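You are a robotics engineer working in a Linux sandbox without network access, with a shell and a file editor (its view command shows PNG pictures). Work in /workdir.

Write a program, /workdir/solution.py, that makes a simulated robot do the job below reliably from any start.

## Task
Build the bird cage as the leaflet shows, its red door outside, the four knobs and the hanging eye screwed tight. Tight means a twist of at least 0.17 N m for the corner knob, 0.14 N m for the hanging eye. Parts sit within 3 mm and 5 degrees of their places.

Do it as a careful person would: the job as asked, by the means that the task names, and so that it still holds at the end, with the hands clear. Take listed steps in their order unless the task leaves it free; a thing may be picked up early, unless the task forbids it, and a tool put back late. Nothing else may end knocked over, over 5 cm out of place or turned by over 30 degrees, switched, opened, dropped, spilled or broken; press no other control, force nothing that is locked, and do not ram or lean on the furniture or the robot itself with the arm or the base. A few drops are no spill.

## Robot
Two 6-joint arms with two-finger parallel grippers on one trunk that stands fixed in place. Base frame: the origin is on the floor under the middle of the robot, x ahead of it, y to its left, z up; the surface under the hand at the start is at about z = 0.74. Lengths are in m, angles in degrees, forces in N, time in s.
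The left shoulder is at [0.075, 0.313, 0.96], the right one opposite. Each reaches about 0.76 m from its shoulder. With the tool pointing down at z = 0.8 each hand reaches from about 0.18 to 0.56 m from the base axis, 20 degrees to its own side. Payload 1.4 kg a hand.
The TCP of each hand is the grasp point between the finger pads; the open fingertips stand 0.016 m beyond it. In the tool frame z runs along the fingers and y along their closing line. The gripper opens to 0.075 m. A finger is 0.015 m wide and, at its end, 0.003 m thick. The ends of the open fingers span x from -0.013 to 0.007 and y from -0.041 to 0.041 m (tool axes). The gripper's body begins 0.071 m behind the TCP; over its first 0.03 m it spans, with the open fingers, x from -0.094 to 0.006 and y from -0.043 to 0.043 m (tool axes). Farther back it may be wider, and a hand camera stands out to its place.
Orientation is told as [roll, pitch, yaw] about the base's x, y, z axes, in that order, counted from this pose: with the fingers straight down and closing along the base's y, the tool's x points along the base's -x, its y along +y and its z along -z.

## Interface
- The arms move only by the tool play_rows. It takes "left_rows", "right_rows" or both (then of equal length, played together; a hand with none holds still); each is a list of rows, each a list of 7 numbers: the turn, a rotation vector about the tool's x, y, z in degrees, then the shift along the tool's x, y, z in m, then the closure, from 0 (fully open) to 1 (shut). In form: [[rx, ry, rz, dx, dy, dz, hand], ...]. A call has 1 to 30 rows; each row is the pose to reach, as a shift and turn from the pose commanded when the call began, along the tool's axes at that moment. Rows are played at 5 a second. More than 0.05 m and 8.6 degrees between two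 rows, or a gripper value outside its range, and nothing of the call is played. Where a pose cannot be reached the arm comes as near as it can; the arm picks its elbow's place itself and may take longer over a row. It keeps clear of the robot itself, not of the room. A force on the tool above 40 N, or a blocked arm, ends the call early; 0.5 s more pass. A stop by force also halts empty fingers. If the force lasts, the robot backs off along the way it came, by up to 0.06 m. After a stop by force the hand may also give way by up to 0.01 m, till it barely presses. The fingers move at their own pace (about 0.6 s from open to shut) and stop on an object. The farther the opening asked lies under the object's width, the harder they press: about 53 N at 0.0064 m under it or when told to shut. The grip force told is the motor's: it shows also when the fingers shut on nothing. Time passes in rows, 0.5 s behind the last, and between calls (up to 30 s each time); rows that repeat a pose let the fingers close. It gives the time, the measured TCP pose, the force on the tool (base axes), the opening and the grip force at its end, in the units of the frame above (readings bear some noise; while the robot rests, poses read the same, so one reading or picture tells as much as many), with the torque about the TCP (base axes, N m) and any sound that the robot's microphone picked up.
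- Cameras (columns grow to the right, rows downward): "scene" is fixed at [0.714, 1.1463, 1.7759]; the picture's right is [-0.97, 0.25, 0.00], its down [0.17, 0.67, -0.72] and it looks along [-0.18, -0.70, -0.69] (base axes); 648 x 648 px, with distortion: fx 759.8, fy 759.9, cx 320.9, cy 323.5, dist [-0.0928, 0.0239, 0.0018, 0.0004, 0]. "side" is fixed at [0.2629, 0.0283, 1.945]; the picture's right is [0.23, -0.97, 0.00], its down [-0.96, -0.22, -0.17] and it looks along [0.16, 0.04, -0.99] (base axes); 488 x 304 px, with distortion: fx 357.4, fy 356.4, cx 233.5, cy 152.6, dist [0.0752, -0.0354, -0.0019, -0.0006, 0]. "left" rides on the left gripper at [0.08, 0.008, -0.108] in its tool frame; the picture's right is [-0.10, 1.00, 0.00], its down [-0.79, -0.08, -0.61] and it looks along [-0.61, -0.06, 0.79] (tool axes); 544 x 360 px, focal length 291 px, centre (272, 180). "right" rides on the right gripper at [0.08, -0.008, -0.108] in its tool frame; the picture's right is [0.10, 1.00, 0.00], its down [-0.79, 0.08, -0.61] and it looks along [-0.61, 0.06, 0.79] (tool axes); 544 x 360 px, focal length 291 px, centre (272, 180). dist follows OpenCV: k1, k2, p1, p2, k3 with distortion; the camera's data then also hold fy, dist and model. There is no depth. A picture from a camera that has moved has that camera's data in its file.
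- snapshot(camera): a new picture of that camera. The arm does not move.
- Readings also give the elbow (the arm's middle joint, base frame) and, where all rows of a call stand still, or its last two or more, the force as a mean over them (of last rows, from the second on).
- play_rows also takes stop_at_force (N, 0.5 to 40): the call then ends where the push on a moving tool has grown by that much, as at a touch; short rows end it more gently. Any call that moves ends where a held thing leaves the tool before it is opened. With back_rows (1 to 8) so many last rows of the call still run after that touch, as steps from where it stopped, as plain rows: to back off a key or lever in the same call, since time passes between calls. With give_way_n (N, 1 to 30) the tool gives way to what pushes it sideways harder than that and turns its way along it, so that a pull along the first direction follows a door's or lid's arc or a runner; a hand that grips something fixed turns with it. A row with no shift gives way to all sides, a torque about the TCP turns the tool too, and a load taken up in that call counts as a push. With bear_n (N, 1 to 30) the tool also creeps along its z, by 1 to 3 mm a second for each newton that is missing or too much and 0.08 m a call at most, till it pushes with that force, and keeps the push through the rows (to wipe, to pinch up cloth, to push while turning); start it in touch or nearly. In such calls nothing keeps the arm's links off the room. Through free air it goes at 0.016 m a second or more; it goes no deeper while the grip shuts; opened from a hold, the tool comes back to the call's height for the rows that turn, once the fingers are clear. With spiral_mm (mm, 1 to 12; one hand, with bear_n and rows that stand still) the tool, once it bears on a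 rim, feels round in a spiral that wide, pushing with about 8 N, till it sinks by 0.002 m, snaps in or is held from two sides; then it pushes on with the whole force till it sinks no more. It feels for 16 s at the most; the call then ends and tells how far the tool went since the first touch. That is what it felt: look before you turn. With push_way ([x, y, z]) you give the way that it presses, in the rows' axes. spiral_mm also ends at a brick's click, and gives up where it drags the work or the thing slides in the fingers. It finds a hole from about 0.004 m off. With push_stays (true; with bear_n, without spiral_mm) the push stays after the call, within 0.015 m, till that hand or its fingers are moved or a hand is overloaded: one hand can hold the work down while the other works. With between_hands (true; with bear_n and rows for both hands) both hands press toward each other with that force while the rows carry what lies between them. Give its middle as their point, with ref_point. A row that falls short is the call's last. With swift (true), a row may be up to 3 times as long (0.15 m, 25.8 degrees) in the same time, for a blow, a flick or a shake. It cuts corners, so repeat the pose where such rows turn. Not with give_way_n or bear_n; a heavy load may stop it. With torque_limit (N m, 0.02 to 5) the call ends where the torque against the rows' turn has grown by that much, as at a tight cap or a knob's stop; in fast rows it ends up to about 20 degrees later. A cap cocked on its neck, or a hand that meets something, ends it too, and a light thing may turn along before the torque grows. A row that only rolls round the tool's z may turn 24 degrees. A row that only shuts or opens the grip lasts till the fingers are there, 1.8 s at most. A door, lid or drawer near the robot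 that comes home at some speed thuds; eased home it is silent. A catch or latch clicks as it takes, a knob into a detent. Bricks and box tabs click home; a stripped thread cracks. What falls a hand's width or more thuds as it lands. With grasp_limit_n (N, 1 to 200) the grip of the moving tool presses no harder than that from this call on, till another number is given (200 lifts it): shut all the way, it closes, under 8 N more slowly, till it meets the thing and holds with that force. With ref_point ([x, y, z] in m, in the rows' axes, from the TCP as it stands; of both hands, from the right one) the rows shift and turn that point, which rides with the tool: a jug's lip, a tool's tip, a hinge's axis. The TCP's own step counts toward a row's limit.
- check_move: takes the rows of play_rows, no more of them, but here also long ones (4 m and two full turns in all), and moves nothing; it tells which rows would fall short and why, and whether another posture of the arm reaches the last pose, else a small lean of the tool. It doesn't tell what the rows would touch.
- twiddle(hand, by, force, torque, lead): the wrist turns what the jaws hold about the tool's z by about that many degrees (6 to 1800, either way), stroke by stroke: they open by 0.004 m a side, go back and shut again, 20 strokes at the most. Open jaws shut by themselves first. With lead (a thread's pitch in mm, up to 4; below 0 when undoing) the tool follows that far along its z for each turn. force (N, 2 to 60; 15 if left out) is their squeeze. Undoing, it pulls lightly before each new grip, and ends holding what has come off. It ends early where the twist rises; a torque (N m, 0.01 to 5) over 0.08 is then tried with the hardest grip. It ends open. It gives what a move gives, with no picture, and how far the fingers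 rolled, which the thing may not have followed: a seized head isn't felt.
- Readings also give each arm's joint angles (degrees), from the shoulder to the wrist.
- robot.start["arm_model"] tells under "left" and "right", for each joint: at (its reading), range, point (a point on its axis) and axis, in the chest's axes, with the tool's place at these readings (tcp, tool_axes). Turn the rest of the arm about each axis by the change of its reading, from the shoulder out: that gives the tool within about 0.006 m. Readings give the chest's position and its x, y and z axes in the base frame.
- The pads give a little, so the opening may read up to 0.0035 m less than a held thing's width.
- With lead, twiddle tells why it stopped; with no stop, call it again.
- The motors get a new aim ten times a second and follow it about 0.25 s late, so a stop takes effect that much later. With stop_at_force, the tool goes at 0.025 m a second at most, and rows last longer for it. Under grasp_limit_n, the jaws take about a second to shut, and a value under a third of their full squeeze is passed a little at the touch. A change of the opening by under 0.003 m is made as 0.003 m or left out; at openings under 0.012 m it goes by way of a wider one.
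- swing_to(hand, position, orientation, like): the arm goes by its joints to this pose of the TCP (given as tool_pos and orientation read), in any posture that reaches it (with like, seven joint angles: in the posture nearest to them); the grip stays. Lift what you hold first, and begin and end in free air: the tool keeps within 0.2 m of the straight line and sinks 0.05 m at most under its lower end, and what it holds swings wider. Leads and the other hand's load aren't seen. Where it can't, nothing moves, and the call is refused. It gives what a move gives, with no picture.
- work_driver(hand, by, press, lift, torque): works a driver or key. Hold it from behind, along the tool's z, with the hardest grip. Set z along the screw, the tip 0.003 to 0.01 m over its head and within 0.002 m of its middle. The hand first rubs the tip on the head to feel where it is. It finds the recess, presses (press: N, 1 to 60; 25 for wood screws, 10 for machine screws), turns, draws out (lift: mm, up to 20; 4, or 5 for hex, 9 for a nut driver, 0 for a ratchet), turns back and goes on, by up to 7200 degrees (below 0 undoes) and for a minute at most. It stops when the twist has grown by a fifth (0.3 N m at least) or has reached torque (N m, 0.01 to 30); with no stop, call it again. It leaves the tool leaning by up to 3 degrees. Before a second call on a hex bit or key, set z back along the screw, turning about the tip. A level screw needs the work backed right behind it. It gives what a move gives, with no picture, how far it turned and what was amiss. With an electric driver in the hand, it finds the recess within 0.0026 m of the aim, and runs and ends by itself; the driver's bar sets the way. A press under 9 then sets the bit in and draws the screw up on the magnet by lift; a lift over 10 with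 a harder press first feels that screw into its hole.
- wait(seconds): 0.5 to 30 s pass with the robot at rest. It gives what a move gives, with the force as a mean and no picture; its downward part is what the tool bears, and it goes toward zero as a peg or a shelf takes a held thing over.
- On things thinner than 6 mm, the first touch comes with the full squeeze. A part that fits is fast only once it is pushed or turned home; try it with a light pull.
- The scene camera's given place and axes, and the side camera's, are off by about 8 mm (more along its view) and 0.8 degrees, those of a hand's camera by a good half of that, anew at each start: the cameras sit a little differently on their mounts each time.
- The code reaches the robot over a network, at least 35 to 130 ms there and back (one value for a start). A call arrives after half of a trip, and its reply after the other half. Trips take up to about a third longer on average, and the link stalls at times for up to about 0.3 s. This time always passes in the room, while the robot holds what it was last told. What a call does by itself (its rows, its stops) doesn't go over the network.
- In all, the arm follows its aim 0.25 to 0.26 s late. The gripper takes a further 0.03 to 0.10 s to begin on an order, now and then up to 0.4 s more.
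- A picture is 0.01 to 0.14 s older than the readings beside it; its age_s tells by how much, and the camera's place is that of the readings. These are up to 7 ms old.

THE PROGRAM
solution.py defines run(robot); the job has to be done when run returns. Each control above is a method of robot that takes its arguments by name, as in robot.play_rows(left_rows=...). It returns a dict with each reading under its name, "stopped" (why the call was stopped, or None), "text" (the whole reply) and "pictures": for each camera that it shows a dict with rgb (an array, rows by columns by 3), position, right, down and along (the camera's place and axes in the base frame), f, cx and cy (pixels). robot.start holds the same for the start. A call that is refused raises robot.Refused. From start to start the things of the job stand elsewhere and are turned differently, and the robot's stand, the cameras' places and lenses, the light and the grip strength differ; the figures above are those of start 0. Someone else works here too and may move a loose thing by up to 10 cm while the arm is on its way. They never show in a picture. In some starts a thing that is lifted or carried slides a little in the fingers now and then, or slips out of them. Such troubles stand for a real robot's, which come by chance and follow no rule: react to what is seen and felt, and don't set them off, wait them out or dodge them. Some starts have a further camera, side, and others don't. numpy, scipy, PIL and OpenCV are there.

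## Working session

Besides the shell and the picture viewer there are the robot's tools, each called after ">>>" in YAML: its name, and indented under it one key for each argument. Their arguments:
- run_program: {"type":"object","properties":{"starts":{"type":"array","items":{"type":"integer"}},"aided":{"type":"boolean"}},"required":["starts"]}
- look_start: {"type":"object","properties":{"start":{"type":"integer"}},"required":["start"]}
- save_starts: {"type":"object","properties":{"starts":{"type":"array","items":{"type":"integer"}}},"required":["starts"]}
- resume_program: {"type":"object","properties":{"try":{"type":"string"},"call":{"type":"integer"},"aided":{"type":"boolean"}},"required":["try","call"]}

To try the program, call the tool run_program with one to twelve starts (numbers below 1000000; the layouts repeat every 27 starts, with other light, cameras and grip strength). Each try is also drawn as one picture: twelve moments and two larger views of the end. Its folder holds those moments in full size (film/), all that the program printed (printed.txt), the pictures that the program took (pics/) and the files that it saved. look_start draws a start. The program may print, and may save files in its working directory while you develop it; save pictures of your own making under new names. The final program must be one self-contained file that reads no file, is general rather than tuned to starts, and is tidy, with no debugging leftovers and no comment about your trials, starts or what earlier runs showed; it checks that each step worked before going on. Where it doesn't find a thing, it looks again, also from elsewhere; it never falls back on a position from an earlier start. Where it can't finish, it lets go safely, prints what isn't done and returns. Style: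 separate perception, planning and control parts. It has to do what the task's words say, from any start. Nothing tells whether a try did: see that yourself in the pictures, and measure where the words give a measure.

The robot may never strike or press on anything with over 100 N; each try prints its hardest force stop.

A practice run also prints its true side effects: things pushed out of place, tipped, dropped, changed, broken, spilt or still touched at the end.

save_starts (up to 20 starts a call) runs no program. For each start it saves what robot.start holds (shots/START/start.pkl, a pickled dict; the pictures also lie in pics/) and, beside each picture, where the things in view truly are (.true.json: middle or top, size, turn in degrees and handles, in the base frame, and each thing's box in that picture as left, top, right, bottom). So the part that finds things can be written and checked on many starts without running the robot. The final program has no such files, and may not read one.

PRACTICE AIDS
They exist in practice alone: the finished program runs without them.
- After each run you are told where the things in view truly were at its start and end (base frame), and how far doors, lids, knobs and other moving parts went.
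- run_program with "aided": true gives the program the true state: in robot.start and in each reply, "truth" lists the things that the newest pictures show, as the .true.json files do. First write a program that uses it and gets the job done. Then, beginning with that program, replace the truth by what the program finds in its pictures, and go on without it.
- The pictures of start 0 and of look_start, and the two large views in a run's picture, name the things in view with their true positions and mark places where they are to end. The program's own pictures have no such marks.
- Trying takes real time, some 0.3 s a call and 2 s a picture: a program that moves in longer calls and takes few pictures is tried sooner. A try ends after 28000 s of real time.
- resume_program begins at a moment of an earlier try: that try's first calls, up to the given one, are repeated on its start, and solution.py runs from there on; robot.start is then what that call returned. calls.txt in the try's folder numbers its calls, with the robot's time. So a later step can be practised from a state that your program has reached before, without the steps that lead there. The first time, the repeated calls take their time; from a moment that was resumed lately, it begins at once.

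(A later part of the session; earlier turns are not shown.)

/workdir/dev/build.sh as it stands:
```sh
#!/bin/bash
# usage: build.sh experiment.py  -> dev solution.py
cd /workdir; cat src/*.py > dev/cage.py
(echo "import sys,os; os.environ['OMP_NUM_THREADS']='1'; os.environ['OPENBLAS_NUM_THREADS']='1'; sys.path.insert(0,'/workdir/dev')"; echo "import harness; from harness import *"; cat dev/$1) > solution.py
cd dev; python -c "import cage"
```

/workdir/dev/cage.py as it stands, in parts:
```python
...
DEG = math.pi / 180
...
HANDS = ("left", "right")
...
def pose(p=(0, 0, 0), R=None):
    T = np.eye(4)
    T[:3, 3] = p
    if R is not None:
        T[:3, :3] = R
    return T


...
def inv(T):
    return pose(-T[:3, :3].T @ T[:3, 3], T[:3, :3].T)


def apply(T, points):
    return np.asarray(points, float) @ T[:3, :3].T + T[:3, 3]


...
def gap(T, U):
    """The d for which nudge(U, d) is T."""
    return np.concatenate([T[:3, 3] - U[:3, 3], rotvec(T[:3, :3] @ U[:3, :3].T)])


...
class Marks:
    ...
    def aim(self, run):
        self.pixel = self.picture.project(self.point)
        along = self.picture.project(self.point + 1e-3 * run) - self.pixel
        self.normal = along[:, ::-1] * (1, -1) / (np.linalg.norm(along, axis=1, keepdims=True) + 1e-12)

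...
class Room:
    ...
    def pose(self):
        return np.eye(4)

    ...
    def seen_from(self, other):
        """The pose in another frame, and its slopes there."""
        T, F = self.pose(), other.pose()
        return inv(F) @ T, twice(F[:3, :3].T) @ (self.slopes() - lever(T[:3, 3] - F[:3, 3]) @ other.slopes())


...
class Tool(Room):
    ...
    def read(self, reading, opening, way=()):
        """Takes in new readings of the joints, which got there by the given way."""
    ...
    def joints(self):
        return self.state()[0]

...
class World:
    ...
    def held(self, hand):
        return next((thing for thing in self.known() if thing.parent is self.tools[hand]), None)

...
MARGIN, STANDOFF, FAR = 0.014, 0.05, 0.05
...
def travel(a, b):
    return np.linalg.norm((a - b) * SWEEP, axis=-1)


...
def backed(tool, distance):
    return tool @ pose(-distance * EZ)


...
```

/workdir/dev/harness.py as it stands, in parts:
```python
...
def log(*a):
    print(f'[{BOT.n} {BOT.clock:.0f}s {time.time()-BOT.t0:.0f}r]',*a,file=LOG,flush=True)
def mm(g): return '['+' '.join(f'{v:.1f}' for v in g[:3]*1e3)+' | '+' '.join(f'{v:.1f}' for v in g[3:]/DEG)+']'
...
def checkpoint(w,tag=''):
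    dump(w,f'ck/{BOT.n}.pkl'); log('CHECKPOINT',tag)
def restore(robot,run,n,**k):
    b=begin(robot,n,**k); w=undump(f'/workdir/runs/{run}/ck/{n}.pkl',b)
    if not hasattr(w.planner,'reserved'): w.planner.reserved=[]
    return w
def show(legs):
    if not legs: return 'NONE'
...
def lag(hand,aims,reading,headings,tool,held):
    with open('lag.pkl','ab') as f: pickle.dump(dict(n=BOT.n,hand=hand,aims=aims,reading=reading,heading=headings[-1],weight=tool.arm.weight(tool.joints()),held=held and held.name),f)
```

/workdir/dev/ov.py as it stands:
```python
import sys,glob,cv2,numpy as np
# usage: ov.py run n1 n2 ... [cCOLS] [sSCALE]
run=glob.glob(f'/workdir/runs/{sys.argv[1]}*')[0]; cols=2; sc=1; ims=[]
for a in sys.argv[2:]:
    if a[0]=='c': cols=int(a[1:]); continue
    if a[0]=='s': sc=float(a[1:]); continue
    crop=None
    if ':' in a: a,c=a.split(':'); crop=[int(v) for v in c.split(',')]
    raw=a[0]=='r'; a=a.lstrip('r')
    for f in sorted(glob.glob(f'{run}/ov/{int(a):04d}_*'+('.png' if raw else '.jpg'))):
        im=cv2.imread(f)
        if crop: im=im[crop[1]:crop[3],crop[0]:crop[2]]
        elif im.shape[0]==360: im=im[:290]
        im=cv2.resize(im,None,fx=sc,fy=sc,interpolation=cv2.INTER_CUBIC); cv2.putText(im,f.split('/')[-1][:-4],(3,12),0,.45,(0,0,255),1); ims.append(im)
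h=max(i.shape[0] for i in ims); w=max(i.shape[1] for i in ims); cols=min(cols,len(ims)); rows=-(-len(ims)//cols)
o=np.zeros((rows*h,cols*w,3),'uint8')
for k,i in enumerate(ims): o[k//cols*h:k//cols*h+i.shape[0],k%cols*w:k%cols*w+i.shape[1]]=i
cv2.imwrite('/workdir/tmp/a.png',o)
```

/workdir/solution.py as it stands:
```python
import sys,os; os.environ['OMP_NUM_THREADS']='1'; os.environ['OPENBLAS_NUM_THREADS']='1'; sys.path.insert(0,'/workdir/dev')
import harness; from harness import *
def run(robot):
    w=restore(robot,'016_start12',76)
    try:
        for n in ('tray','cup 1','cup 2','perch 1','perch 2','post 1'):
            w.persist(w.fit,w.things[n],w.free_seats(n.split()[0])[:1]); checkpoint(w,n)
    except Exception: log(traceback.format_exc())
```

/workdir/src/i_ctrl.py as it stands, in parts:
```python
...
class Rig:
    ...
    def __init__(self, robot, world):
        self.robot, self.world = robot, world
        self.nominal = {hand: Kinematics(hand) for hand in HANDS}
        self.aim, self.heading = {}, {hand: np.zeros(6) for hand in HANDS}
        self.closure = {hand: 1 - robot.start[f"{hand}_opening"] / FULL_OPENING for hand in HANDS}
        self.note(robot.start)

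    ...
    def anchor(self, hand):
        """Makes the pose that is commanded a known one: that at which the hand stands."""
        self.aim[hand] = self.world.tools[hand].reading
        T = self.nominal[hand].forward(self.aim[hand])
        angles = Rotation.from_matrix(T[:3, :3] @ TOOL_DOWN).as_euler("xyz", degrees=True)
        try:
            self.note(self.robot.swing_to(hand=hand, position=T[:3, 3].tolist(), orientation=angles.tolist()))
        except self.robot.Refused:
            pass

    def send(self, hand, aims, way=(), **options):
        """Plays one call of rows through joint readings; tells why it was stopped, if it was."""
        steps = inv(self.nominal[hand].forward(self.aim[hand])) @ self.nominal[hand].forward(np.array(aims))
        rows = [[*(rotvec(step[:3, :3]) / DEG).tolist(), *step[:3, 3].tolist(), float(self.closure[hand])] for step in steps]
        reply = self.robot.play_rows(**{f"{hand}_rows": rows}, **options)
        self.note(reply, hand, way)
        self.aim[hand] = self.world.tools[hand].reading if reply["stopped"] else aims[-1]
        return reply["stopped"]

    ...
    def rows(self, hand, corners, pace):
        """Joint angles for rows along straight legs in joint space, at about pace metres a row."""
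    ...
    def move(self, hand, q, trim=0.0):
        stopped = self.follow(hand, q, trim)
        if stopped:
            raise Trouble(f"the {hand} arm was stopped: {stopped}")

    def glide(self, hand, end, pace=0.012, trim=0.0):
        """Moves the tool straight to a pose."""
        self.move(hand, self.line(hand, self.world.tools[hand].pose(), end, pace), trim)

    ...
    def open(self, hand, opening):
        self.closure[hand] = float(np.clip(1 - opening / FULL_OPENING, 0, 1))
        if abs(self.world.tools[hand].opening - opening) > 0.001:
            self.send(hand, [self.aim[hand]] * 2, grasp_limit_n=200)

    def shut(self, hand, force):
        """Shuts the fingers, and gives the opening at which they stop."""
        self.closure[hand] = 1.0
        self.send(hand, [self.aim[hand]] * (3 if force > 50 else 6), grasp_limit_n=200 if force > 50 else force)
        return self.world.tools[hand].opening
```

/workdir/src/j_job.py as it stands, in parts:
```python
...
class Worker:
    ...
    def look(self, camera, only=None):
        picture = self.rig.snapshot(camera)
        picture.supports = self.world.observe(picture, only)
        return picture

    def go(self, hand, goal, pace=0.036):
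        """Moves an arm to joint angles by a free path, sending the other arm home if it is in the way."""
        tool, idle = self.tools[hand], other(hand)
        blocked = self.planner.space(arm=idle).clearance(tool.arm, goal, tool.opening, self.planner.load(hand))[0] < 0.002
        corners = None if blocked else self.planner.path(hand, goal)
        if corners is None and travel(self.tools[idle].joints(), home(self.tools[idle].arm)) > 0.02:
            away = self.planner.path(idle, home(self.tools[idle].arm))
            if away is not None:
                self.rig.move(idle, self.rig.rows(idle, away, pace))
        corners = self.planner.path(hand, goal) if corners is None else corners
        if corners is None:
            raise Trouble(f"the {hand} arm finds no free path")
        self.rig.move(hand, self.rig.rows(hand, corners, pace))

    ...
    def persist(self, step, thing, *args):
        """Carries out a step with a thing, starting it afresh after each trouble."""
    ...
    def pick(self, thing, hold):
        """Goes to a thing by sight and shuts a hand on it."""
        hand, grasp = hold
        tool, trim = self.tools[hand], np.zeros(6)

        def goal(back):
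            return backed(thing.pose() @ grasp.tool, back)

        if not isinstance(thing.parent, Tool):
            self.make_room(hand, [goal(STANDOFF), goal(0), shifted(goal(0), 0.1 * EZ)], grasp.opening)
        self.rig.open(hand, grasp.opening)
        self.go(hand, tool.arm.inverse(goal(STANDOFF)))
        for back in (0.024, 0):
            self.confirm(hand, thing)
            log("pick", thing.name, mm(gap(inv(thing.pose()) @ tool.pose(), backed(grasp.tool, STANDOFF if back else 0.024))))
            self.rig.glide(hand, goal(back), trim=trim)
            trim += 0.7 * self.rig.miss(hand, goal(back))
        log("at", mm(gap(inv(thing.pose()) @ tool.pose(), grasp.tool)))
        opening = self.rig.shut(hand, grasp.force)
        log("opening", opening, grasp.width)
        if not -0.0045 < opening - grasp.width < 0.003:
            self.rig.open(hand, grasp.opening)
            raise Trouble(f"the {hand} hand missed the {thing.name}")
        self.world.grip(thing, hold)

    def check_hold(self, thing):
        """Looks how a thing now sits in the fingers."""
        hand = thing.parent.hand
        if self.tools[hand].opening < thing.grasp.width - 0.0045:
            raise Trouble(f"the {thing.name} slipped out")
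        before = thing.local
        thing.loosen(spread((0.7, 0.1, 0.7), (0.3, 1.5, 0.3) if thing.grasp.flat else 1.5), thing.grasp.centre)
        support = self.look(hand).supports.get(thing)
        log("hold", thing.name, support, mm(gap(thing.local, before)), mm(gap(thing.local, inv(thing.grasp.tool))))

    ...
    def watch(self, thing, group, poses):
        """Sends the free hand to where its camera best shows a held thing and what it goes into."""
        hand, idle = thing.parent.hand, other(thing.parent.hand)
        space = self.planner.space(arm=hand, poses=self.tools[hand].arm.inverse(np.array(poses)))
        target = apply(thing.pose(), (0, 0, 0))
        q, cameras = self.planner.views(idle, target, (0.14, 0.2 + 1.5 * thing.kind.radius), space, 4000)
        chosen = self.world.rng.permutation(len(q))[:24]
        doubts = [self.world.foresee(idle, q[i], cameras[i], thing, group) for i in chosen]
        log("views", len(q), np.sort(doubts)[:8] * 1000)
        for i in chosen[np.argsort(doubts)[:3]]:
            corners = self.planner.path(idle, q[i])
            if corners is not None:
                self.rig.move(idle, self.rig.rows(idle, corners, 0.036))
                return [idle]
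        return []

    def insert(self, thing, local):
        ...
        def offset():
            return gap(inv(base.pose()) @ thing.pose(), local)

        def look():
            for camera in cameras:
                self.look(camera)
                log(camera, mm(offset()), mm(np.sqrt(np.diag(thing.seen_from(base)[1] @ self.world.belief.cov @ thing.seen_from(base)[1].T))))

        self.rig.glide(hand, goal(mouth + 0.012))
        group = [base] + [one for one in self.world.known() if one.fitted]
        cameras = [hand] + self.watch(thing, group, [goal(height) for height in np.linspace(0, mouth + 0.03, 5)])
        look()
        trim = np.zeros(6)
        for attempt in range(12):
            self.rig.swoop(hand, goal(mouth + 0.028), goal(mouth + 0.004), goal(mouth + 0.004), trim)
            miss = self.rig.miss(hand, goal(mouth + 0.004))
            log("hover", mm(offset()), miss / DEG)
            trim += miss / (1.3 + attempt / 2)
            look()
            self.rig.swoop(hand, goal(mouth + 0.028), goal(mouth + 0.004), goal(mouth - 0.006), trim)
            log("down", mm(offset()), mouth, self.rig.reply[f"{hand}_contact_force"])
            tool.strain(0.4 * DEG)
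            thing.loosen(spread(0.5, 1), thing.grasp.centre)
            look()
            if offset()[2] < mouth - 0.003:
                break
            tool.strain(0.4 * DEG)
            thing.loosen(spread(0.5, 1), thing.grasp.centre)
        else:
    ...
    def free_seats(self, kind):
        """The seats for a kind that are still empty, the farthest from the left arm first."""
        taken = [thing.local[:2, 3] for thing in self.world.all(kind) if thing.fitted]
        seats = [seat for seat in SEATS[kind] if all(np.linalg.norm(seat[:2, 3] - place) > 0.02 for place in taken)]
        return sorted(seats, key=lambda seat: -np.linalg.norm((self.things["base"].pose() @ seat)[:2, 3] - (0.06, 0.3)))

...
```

```bash
cd /workdir; python - <<'E'
p='src/i_ctrl.py'; s=open(p).read()
s=s.replace("""        self.aim[hand] = self.world.tools[hand].reading if reply["stopped"] else aims[-1]
""","""        astray = reply["stopped"] or any("out of reach" in name for name in reply)
        self.aim[hand] = self.world.tools[hand].reading if astray else aims[-1]
        self.anchored[hand] &= not astray
""")
s=s.replace("""        self.aim[hand] = self.world.tools[hand].reading
        T = self""","""        self.aim[hand], self.anchored[hand] = self.world.tools[hand].reading, True
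        T = self""")
s=s.replace("self.aim, self.heading = {}, {hand: np.zeros(6) for hand in HANDS}","self.aim, self.anchored, self.heading = {}, {}, {hand: np.zeros(6) for hand in HANDS}")
s=s.replace("""    def glide(self""","""    def travel(self, hand, corners):
        \"\"\"Goes along a path through free air.\"\"\"
        tool = self.world.tools[hand]
        if not self.anchored[hand] or np.abs(self.aim[hand] - tool.reading).max() > 2 * DEG and not self.world.held(hand):
            log("ANCHOR", hand, (self.aim[hand] - tool.reading) / DEG)
            self.anchor(hand)
        self.move(hand, self.rows(hand, corners, 0.036))

    def glide(self""")
open(p,'w').write(s)
p='src/j_job.py'; s=open(p).read()
s=s.replace("self.rig.move(idle, self.rig.rows(idle, away, pace))","self.rig.travel(idle, away)").replace("self.rig.move(hand, self.rig.rows(hand, corners, pace))","self.rig.travel(hand, corners)").replace("self.rig.move(idle, self.rig.rows(idle, corners, 0.036))","self.rig.travel(idle, corners)").replace("def go(self, hand, goal, pace=0.036)","def go(self, hand, goal)")
s=s.replace("""                log(camera, mm(offset()), mm(np.sqrt(np.diag(thing.seen_from(base)[1] @ self.world.belief.cov @ thing.seen_from(base)[1].T))))
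""","""            log("  seen", mm(offset()), mm(np.sqrt(np.diag(thing.seen_from(base)[1] @ self.world.belief.cov @ thing.seen_from(base)[1].T))) if first else "")
""").replace("        def look():\n","        def look(first=False):\n").replace("""        look()
        trim = np.zeros(6)""","""        look(True)
        trim = np.zeros(6)""").replace("""log("down", mm(offset()), mouth, self.rig.reply[f"{hand}_contact_force"])""","""log("down", mm(offset()))""").replace("""log("hover", mm(offset()), miss / DEG)""","""log("hover", mm(offset()))""")
s=s.replace("""            log("pick", thing.name, mm(gap(inv(thing.pose()) @ tool.pose(), backed(grasp.tool, STANDOFF if back else 0.024))))
""","").replace("""        log("at", mm(gap(inv(thing.pose()) @ tool.pose(), grasp.tool)))
        opening = self.rig.shut(hand, grasp.force)
        log("opening", opening, grasp.width)
""","""        at = mm(gap(inv(grasp.tool) @ inv(thing.pose()) @ tool.pose(), np.eye(4)))
        opening = self.rig.shut(hand, grasp.force)
        log("at", at, round((opening - grasp.width) * 1000, 1))
""").replace("""log("hold", thing.name, support, mm(gap(thing.local, before)), mm(gap(thing.local, inv(thing.grasp.tool))))""","""log("hold", support and round(support, 2), mm(gap(thing.local, before)))""")
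open(p,'w').write(s)
p='dev/harness.py'; s=open(p).read()
s=s.replace("    return w\n","    if not hasattr(w.rig,'anchored'): w.rig.anchored={h:False for h in HANDS}\n    return w\n")
s=s.replace("held=held and held.name)","held=held and held.name,com=held and apply(held.local,held.kind.middle),q=tool.joints())")
s=s.replace("f'[{BOT.n} {BOT.clock:.0f}s {time.time()-BOT.t0:.0f}r]'","f'[{BOT.n}]'").replace("log('CHECKPOINT',tag)","log('CHECKPOINT',tag,f'{BOT.clock:.0f}s {time.time()-BOT.t0:.0f}r')")
open(p,'w').write(s)
E
cat > dev/x2.py <<'E'
def run(robot):
    w=restore(robot,'017_start12',176)
    try:
        for n in ('perch 1','perch 2','post 1','post 2','post 3','post 4'):
            w.persist(w.fit,w.things[n],w.free_seats(n.split()[0])[:1]); checkpoint(w,n)
    except Exception: log(traceback.format_exc())
E
cd dev; ./build.sh x2.py
```

```text
(no output)
```

>>> resume_program:
  try: "017_start12"
  call: 176

```text
start 12: the program ran to its end; ended at 1187 s after 549 calls; force stops 0; side effects: cg post4 is still touched; picture: runs/018_start12/film.png
truly, at the start (base frame, m): cage base middle [0.512, 0.052, 0.838], turned 167.0 degrees; cage floor insert middle [0.317, -0.303, 0.753], turned -80.0 degrees; short cage panel middle [0.4, 0.33, 0.823], turned -90.0 degrees; short cage panel middle [0.46, 0.33, 0.823], turned -90.0 degrees; doorway cage panel middle [0.515, 0.33, 0.823], turned -90.0 degrees; long cage panel middle [0.58, 0.33, 0.823], turned -90.0 degrees; cage door middle [0.378, 0.211, 0.75], turned 161.0 degrees; corner post middle [0.33, 0.415, 0.828], turned -90.0 degrees; corner post middle [0.33, 0.358, 0.828], turned -90.0 degrees; corner post middle [0.33, 0.301, 0.828], turned -90.0 degrees; corner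 post middle [0.33, 0.244, 0.828], turned -90.0 degrees; perch middle [0.38, 0.478, 0.787], turned -90.0 degrees; seed cup middle [0.497, -0.413, 0.755], turned 175.0 degrees; perch middle [0.46, 0.478, 0.787], turned -90.0 degrees; seed cup middle [0.443, -0.418, 0.755], turned -24.0 degrees; cage roof middle [0.542, -0.224, 0.771], turned -76.0 degrees
truly, at the end (base frame, m): cage base middle [0.384, 0.018, 0.838], turned 176.0 degrees; cage floor insert middle [0.383, 0.018, 0.768], turned -4.0 degrees; short cage panel middle [0.4, 0.33, 0.823], turned -90.0 degrees; short cage panel middle [0.46, 0.33, 0.823], turned -90.0 degrees; doorway cage panel middle [0.515, 0.33, 0.823], turned -90.0 degrees; long cage panel middle [0.58, 0.33, 0.823], turned -90.0 degrees; cage door middle [0.378, 0.211, 0.75], turned 161.0 degrees; corner post middle [0.33, 0.415, 0.828], turned -90.0 degrees; corner post middle [0.33, 0.358, 0.828], turned -90.0 degrees; corner post middle [0.33, 0.301, 0.828], turned -90.0 degrees; corner post middle [0.476, -0.06, 1.012], turned -91.0 degrees; perch middle [0.413, 0.038, 0.798], turned 86.0 degrees; seed cup middle [0.441, -0.017, 0.774], turned -157.0 degrees; perch middle [0.354, -0.002, 0.798], turned 86.0 degrees; seed cup middle [0.326, 0.053, 0.774], turned 65.0 degrees; cage roof middle [0.542, -0.224, 0.771], turned -76.0 degrees
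```

```bash
/workdir/dev/L | cut -c1-130 | head -110
```

```text
[176] route perch 1 0.6 l[0,0,73]p15>seat
[177] ANCHOR left [-3.77 -6.49  2.87  2.02 -0.92 -1.38]
[184] at [-0.0 0.9 0.2 | 0.0 0.1 -0.2] -1.1
[186] hold 0.3 [-0.3 -0.3 0.3 | 0.2 0.3 -0.1]
[186] ANCHOR right [ 0.26 -0.86  0.47  0.24  0.53  0.2 ]
[188] TROUBLE the left arm finds no free path
[189] route perch 1 0.3 l[0,0,73]p15>seat
[189] TROUBLE the left arm finds no free path
[190] route perch 1 0.3 l[0,0,73]p15>seat
[193] hold 0.74 [-0.8 0.0 0.7 | 0.0 -0.2 -0.0]
[194] views 4 [0.4  0.4  0.43 0.44]
[197]   seen [1.0 -0.2 35.3 | 0.0 0.1 -0.1] [0.1 0.2 0.2 | 0.1 0.1 0.2]
[198] hover [0.3 -0.1 26.7 | -0.1 -0.0 0.1]
[200]   seen [0.0 -0.7 27.0 | -0.2 0.0 0.1] 
[201] down [0.1 0.1 16.5 | 0.2 -0.0 -0.1]
[203]   seen [0.1 -1.5 17.0 | -0.4 0.1 -0.4] 
[204] bottom [0.6 -0.9 1.5 | -0.2 0.3 -0.1] [1.1, -0.2, 5.1]
[206]   seen [0.6 -1.6 1.9 | -0.4 0.1 0.1] 
[210]   seen [0.6 -0.6 1.5 | -0.5 -0.2 -0.0] 
[210] CHECKPOINT perch 1 417s 75r
[210] route perch 2 1.1 l[0,0,73]p0>seat
[217] at [-0.0 -0.4 -2.9 | 0.3 0.2 -0.2] -1.4
[219] hold 0.22 [-0.8 0.0 0.4 | 0.0 -0.5 -0.1]
[220] TROUBLE the left arm finds no free path
[221] route perch 2 0.5 l[0,0,73]p1>seat
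[221] TROUBLE the left arm finds no free path
[222] route perch 2 0.5 l[0,0,73]p1>seat
[225] hold 0.7 [1.0 -0.0 -0.3 | -0.0 0.8 0.0]
[226] views 0 []
[227]   seen [1.8 -0.2 33.9 | -0.6 -0.2 -0.3] [1.3 1.1 0.7 | 0.6 1.0 0.4]
[228] hover [0.2 -0.5 27.2 | -0.1 -0.1 -0.0]
[229]   seen [0.4 -0.3 26.8 | 0.1 -0.3 0.1] 
[230] down [-0.4 0.8 22.5 | 0.1 0.4 -0.0]
[231]   seen [-0.3 0.6 22.8 | 0.3 0.3 -0.0] 
[232] hover [-0.7 0.5 26.6 | 0.4 0.2 -0.1]
[233]   seen [-0.6 -0.3 26.5 | -0.0 0.2 -0.1] 
[234] down [1.5 -0.3 16.4 | -0.2 -0.3 0.2]
[235]   seen [1.8 -1.2 16.6 | -0.4 -0.5 0.2] 
[236] bottom [1.2 -0.6 1.1 | -0.5 -0.1 -0.0] [2.8, -2.3, 4.6]
[237]   seen [1.5 -1.3 1.4 | -0.6 -0.2 -0.0] 
[240]   seen [1.3 -1.2 1.5 | -0.9 -0.8 0.2] 
[240] CHECKPOINT perch 2 501s 135r
[240] route post 1 1.1 r[0,0,125]p60>seat
[249] at [-3.4 1.3 -0.4 | -0.2 -0.5 0.3] -1.2
[251] hold 0.27 [0.7 -1.2 -2.2 | 3.5 0.9 1.5]
[253] hold 0.39 [-3.3 0.9 4.8 | -0.6 -2.2 0.0]
[254] views 43 [0.46 0.48 0.48 0.48 0.51 0.51 0.51 0.52]
[257]   seen [-1.0 0.9 192.7 | -0.0 0.1 -0.1] [1.1 1.4 0.4 | 0.7 0.6 0.5]
[258] hover [1.7 2.4 183.0 | 0.7 -0.7 -0.0]
[260]   seen [1.2 1.8 183.7 | 0.7 -0.6 0.2] 
[261] down [-3.2 -2.2 182.5 | -0.7 1.1 -0.1]
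[263]   seen [-4.8 -1.4 183.4 | -0.7 1.2 0.3] 
[264] hover [2.5 0.3 183.4 | 0.4 -0.4 -0.1]
[266]   seen [1.9 -0.1 184.1 | 0.4 -0.3 0.1] 
[267] down [-4.9 -3.8 182.2 | -0.8 1.1 0.0]
[269]   seen [-6.2 -2.8 183.1 | -0.7 1.1 0.3] 
[270] hover [0.6 -0.6 184.6 | -0.1 -0.0 -0.3]
[272]   seen [0.7 -0.8 185.2 | 0.0 -0.1 -0.2] 
[273] down [-5.2 -2.2 183.3 | -0.7 1.3 -0.1]
[275]   seen [-6.6 -1.0 184.1 | -0.7 1.3 0.0] 
[276] hover [0.9 -0.8 185.4 | -0.1 -0.2 -0.0]
[278]   seen [0.7 -0.7 185.6 | -0.0 -0.1 0.2] 
[279] down [-4.6 -2.2 183.6 | -0.8 1.1 0.1]
[281]   seen [-5.9 -1.0 184.3 | -0.7 1.2 0.3] 
[282] hover [0.7 0.4 186.5 | 0.1 -0.3 0.2]
[284]   seen [0.6 0.3 186.8 | 0.1 -0.3 0.3] 
[285] down [-4.9 -2.2 183.7 | -0.5 1.4 0.2]
[287]   seen [-6.2 -1.0 184.5 | -0.5 1.5 0.3] 
[288] hover [0.7 -0.4 185.7 | -0.0 -0.1 -0.1]
[290]   seen [0.6 -0.1 185.8 | 0.1 -0.2 -0.1] 
[291] down [-5.6 -2.3 183.9 | -0.8 1.3 -0.2]
[293]   seen [-6.6 -0.9 184.5 | -0.7 1.3 -0.0] 
[294] hover [0.2 1.0 185.7 | 0.2 -0.0 0.2]
[296]   seen [0.0 1.1 186.0 | 0.3 0.0 0.4] 
[297] down [-5.7 -2.4 184.2 | -0.7 1.4 0.0]
[299]   seen [-6.4 -1.0 185.1 | -0.6 1.5 0.1] 
[300] hover [-0.6 -0.7 186.3 | -0.2 0.1 0.1]
[302]   seen [-0.8 -0.4 186.5 | -0.1 0.1 0.2] 
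[303] down [-5.0 -2.2 184.2 | -0.8 1.3 0.1]
[305]   seen [-6.4 -1.1 185.0 | -0.8 1.4 0.2] 
[306] hover [0.2 0.2 186.0 | 0.0 0.0 -0.2]
[308]   seen [0.4 -0.1 186.3 | 0.0 0.0 -0.0] 
[309] down [-4.7 -1.8 184.2 | -0.8 1.2 0.1]
[311]   seen [-6.1 -0.7 184.9 | -0.8 1.4 0.3] 
[312] hover [0.2 0.6 186.5 | 0.1 0.1 0.2]
[314]   seen [-0.1 0.5 186.8 | 0.0 0.2 0.2] 
[315] down [-6.3 -2.7 184.4 | -0.7 1.4 -0.1]
[317]   seen [-7.2 -1.7 184.9 | -0.8 1.6 0.1] 
[318] hover [-0.4 0.2 185.5 | -0.1 0.0 -0.3]
[320]   seen [-0.4 0.3 185.7 | -0.0 0.0 -0.2] 
[321] down [-6.5 -2.7 184.7 | -0.6 1.4 0.1]
[323]   seen [-7.5 -1.8 185.1 | -0.6 1.5 0.3] 
[324] hover [0.2 0.2 186.0 | 0.3 -0.1 0.1]
[326]   seen [-0.0 0.2 186.4 | 0.3 -0.0 0.1] 
[327] down [-5.4 -2.7 184.7 | -0.8 1.4 -0.0]
[329]   seen [-6.2 -1.6 185.5 | -0.8 1.5 0.1] 
[329] TROUBLE the post 1 does not go in
[330] route post 1 0.1 r[0,0,125]p61>seat
[332] hold 0.44 [0.1 -0.0 -0.1 | 0.0 0.1 0.0]
[333] views 46 [0.48 0.51 0.51 0.53 0.53 0.53 0.55 0.55]
[336]   seen [3.7 1.0 188.6 | 0.5 -0.9 0.0] [1.2 1.4 0.4 | 0.7 0.6 0.5]
[337] hover [1.4 1.4 184.8 | 0.4 -0.3 -0.4]
[339]   seen [1.3 1.4 185.1 | 0.4 -0.3 -0.3] 
[340] down [-4.8 -2.5 184.4 | -0.6 1.2 0.1]
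[342]   seen [-6.0 -1.4 185.0 | -0.6 1.3 0.2] 
[343] hover [1.0 -0.4 184.9 | 0.1 -0.1 -0.1]
[345]   seen [0.8 -0.3 185.0 | 0.1 -0.1 0.0] 
[346] down [-5.7 -3.0 184.5 | -0.6 1.2 0.3]
[348]   seen [-7.0 -1.8 185.1 | -0.6 1.4 0.5] 
[349] hover [0.8 0.3 184.6 | 0.2 -0.4 0.0]
```

```bash
cd /workdir/dev; grep -E 'see (30[78]|31[01]) ' ../runs/018*/log.txt | cut -c1-150; python ov.py 018 307 308 310 311
```

```text
    see 307 right leaflet:0.70 doorway:0.33 short2:0.38 long:0.54 table:0.59 post1:0.48
    see 308 left tray:0.54 cup2:0.34 base:0.47 leaflet:0.64 cup1:0.42 eye:0.42 roof:0.44 perch2:0.70 table:0.74 perch1:0.81 post1:0.09
    see 310 right post1:0.46 leaflet:0.69 doorway:0.44 short2:0.36 long:0.57 table:0.60
    see 311 left tray:0.54 cup2:0.36 base:0.46 leaflet:0.64 cup1:0.42 eye:0.43 roof:0.44 perch2:0.71 table:0.75 perch1:0.80 post1:0.07
```

View /workdir/tmp/a.png

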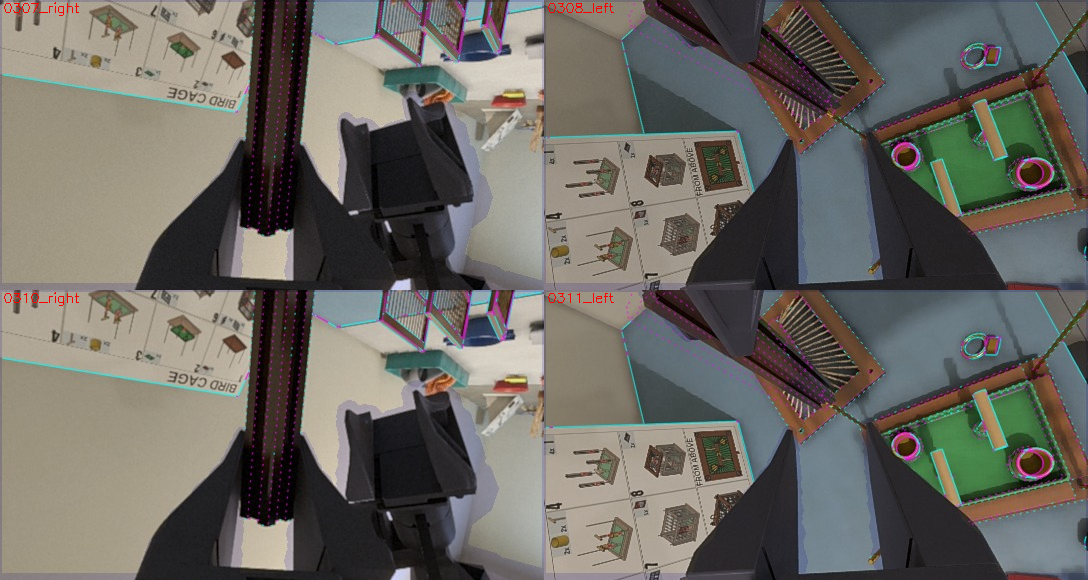

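```bash
cd /workdir/dev; python ov.py 018 r307:200,0,360,280 307:200,0,360,280 r308:60,0,360,200 s2.5 c3; grep -E 'see (24[5-9]|25[0-9]) ' ../runs/018*/log.txt | grep -o -E 'see [0-9]+ [a-z]+|post1:[0-9.]+' | tr '\n' ' '
```

```text
see 245 right post1:0.30 see 247 right post1:0.35 see 251 right post1:0.27 see 253 right post1:0.39 see 256 right post1:0.45 see 257 left post1:0.08 see 259 right post1:0.45 
```

View /workdir/tmp/a.png

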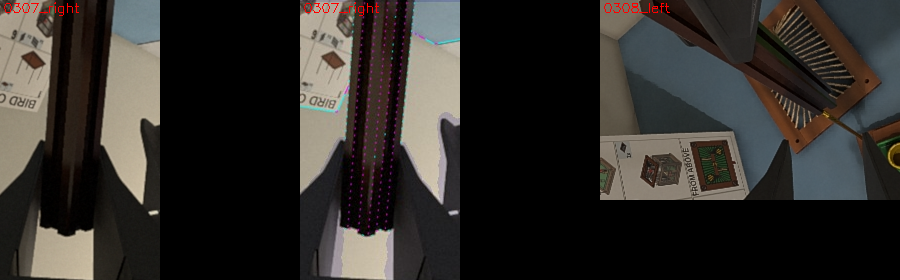

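```bash
cd /workdir/dev; sed -i 's/        if crop: im=/        if raw: im=(255*(im\/255.)**.6).astype("uint8")\n        if crop: im=/' ov.py; python ov.py 018 s2.2 c3 r307:210,0,350,260 307:210,0,350,260 r308:170,0,310,200
```

```text
(no output)
```

View /workdir/tmp/a.png

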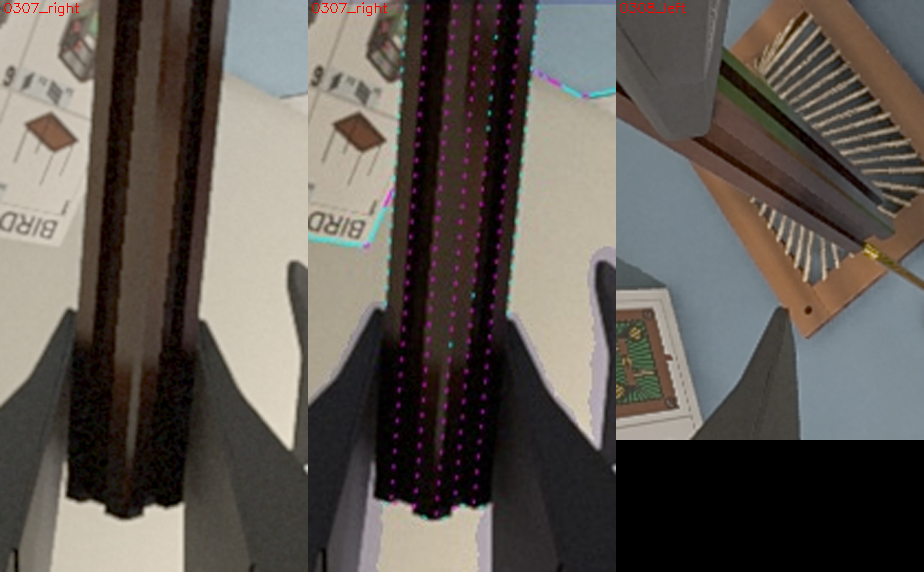

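```bash
cd /workdir/dev; python ov.py 018 s2.2 c2 r308:70,0,320,140 308:70,0,320,140 r257:70,0,320,140 257:70,0,320,140
```

```text
(no output)
```

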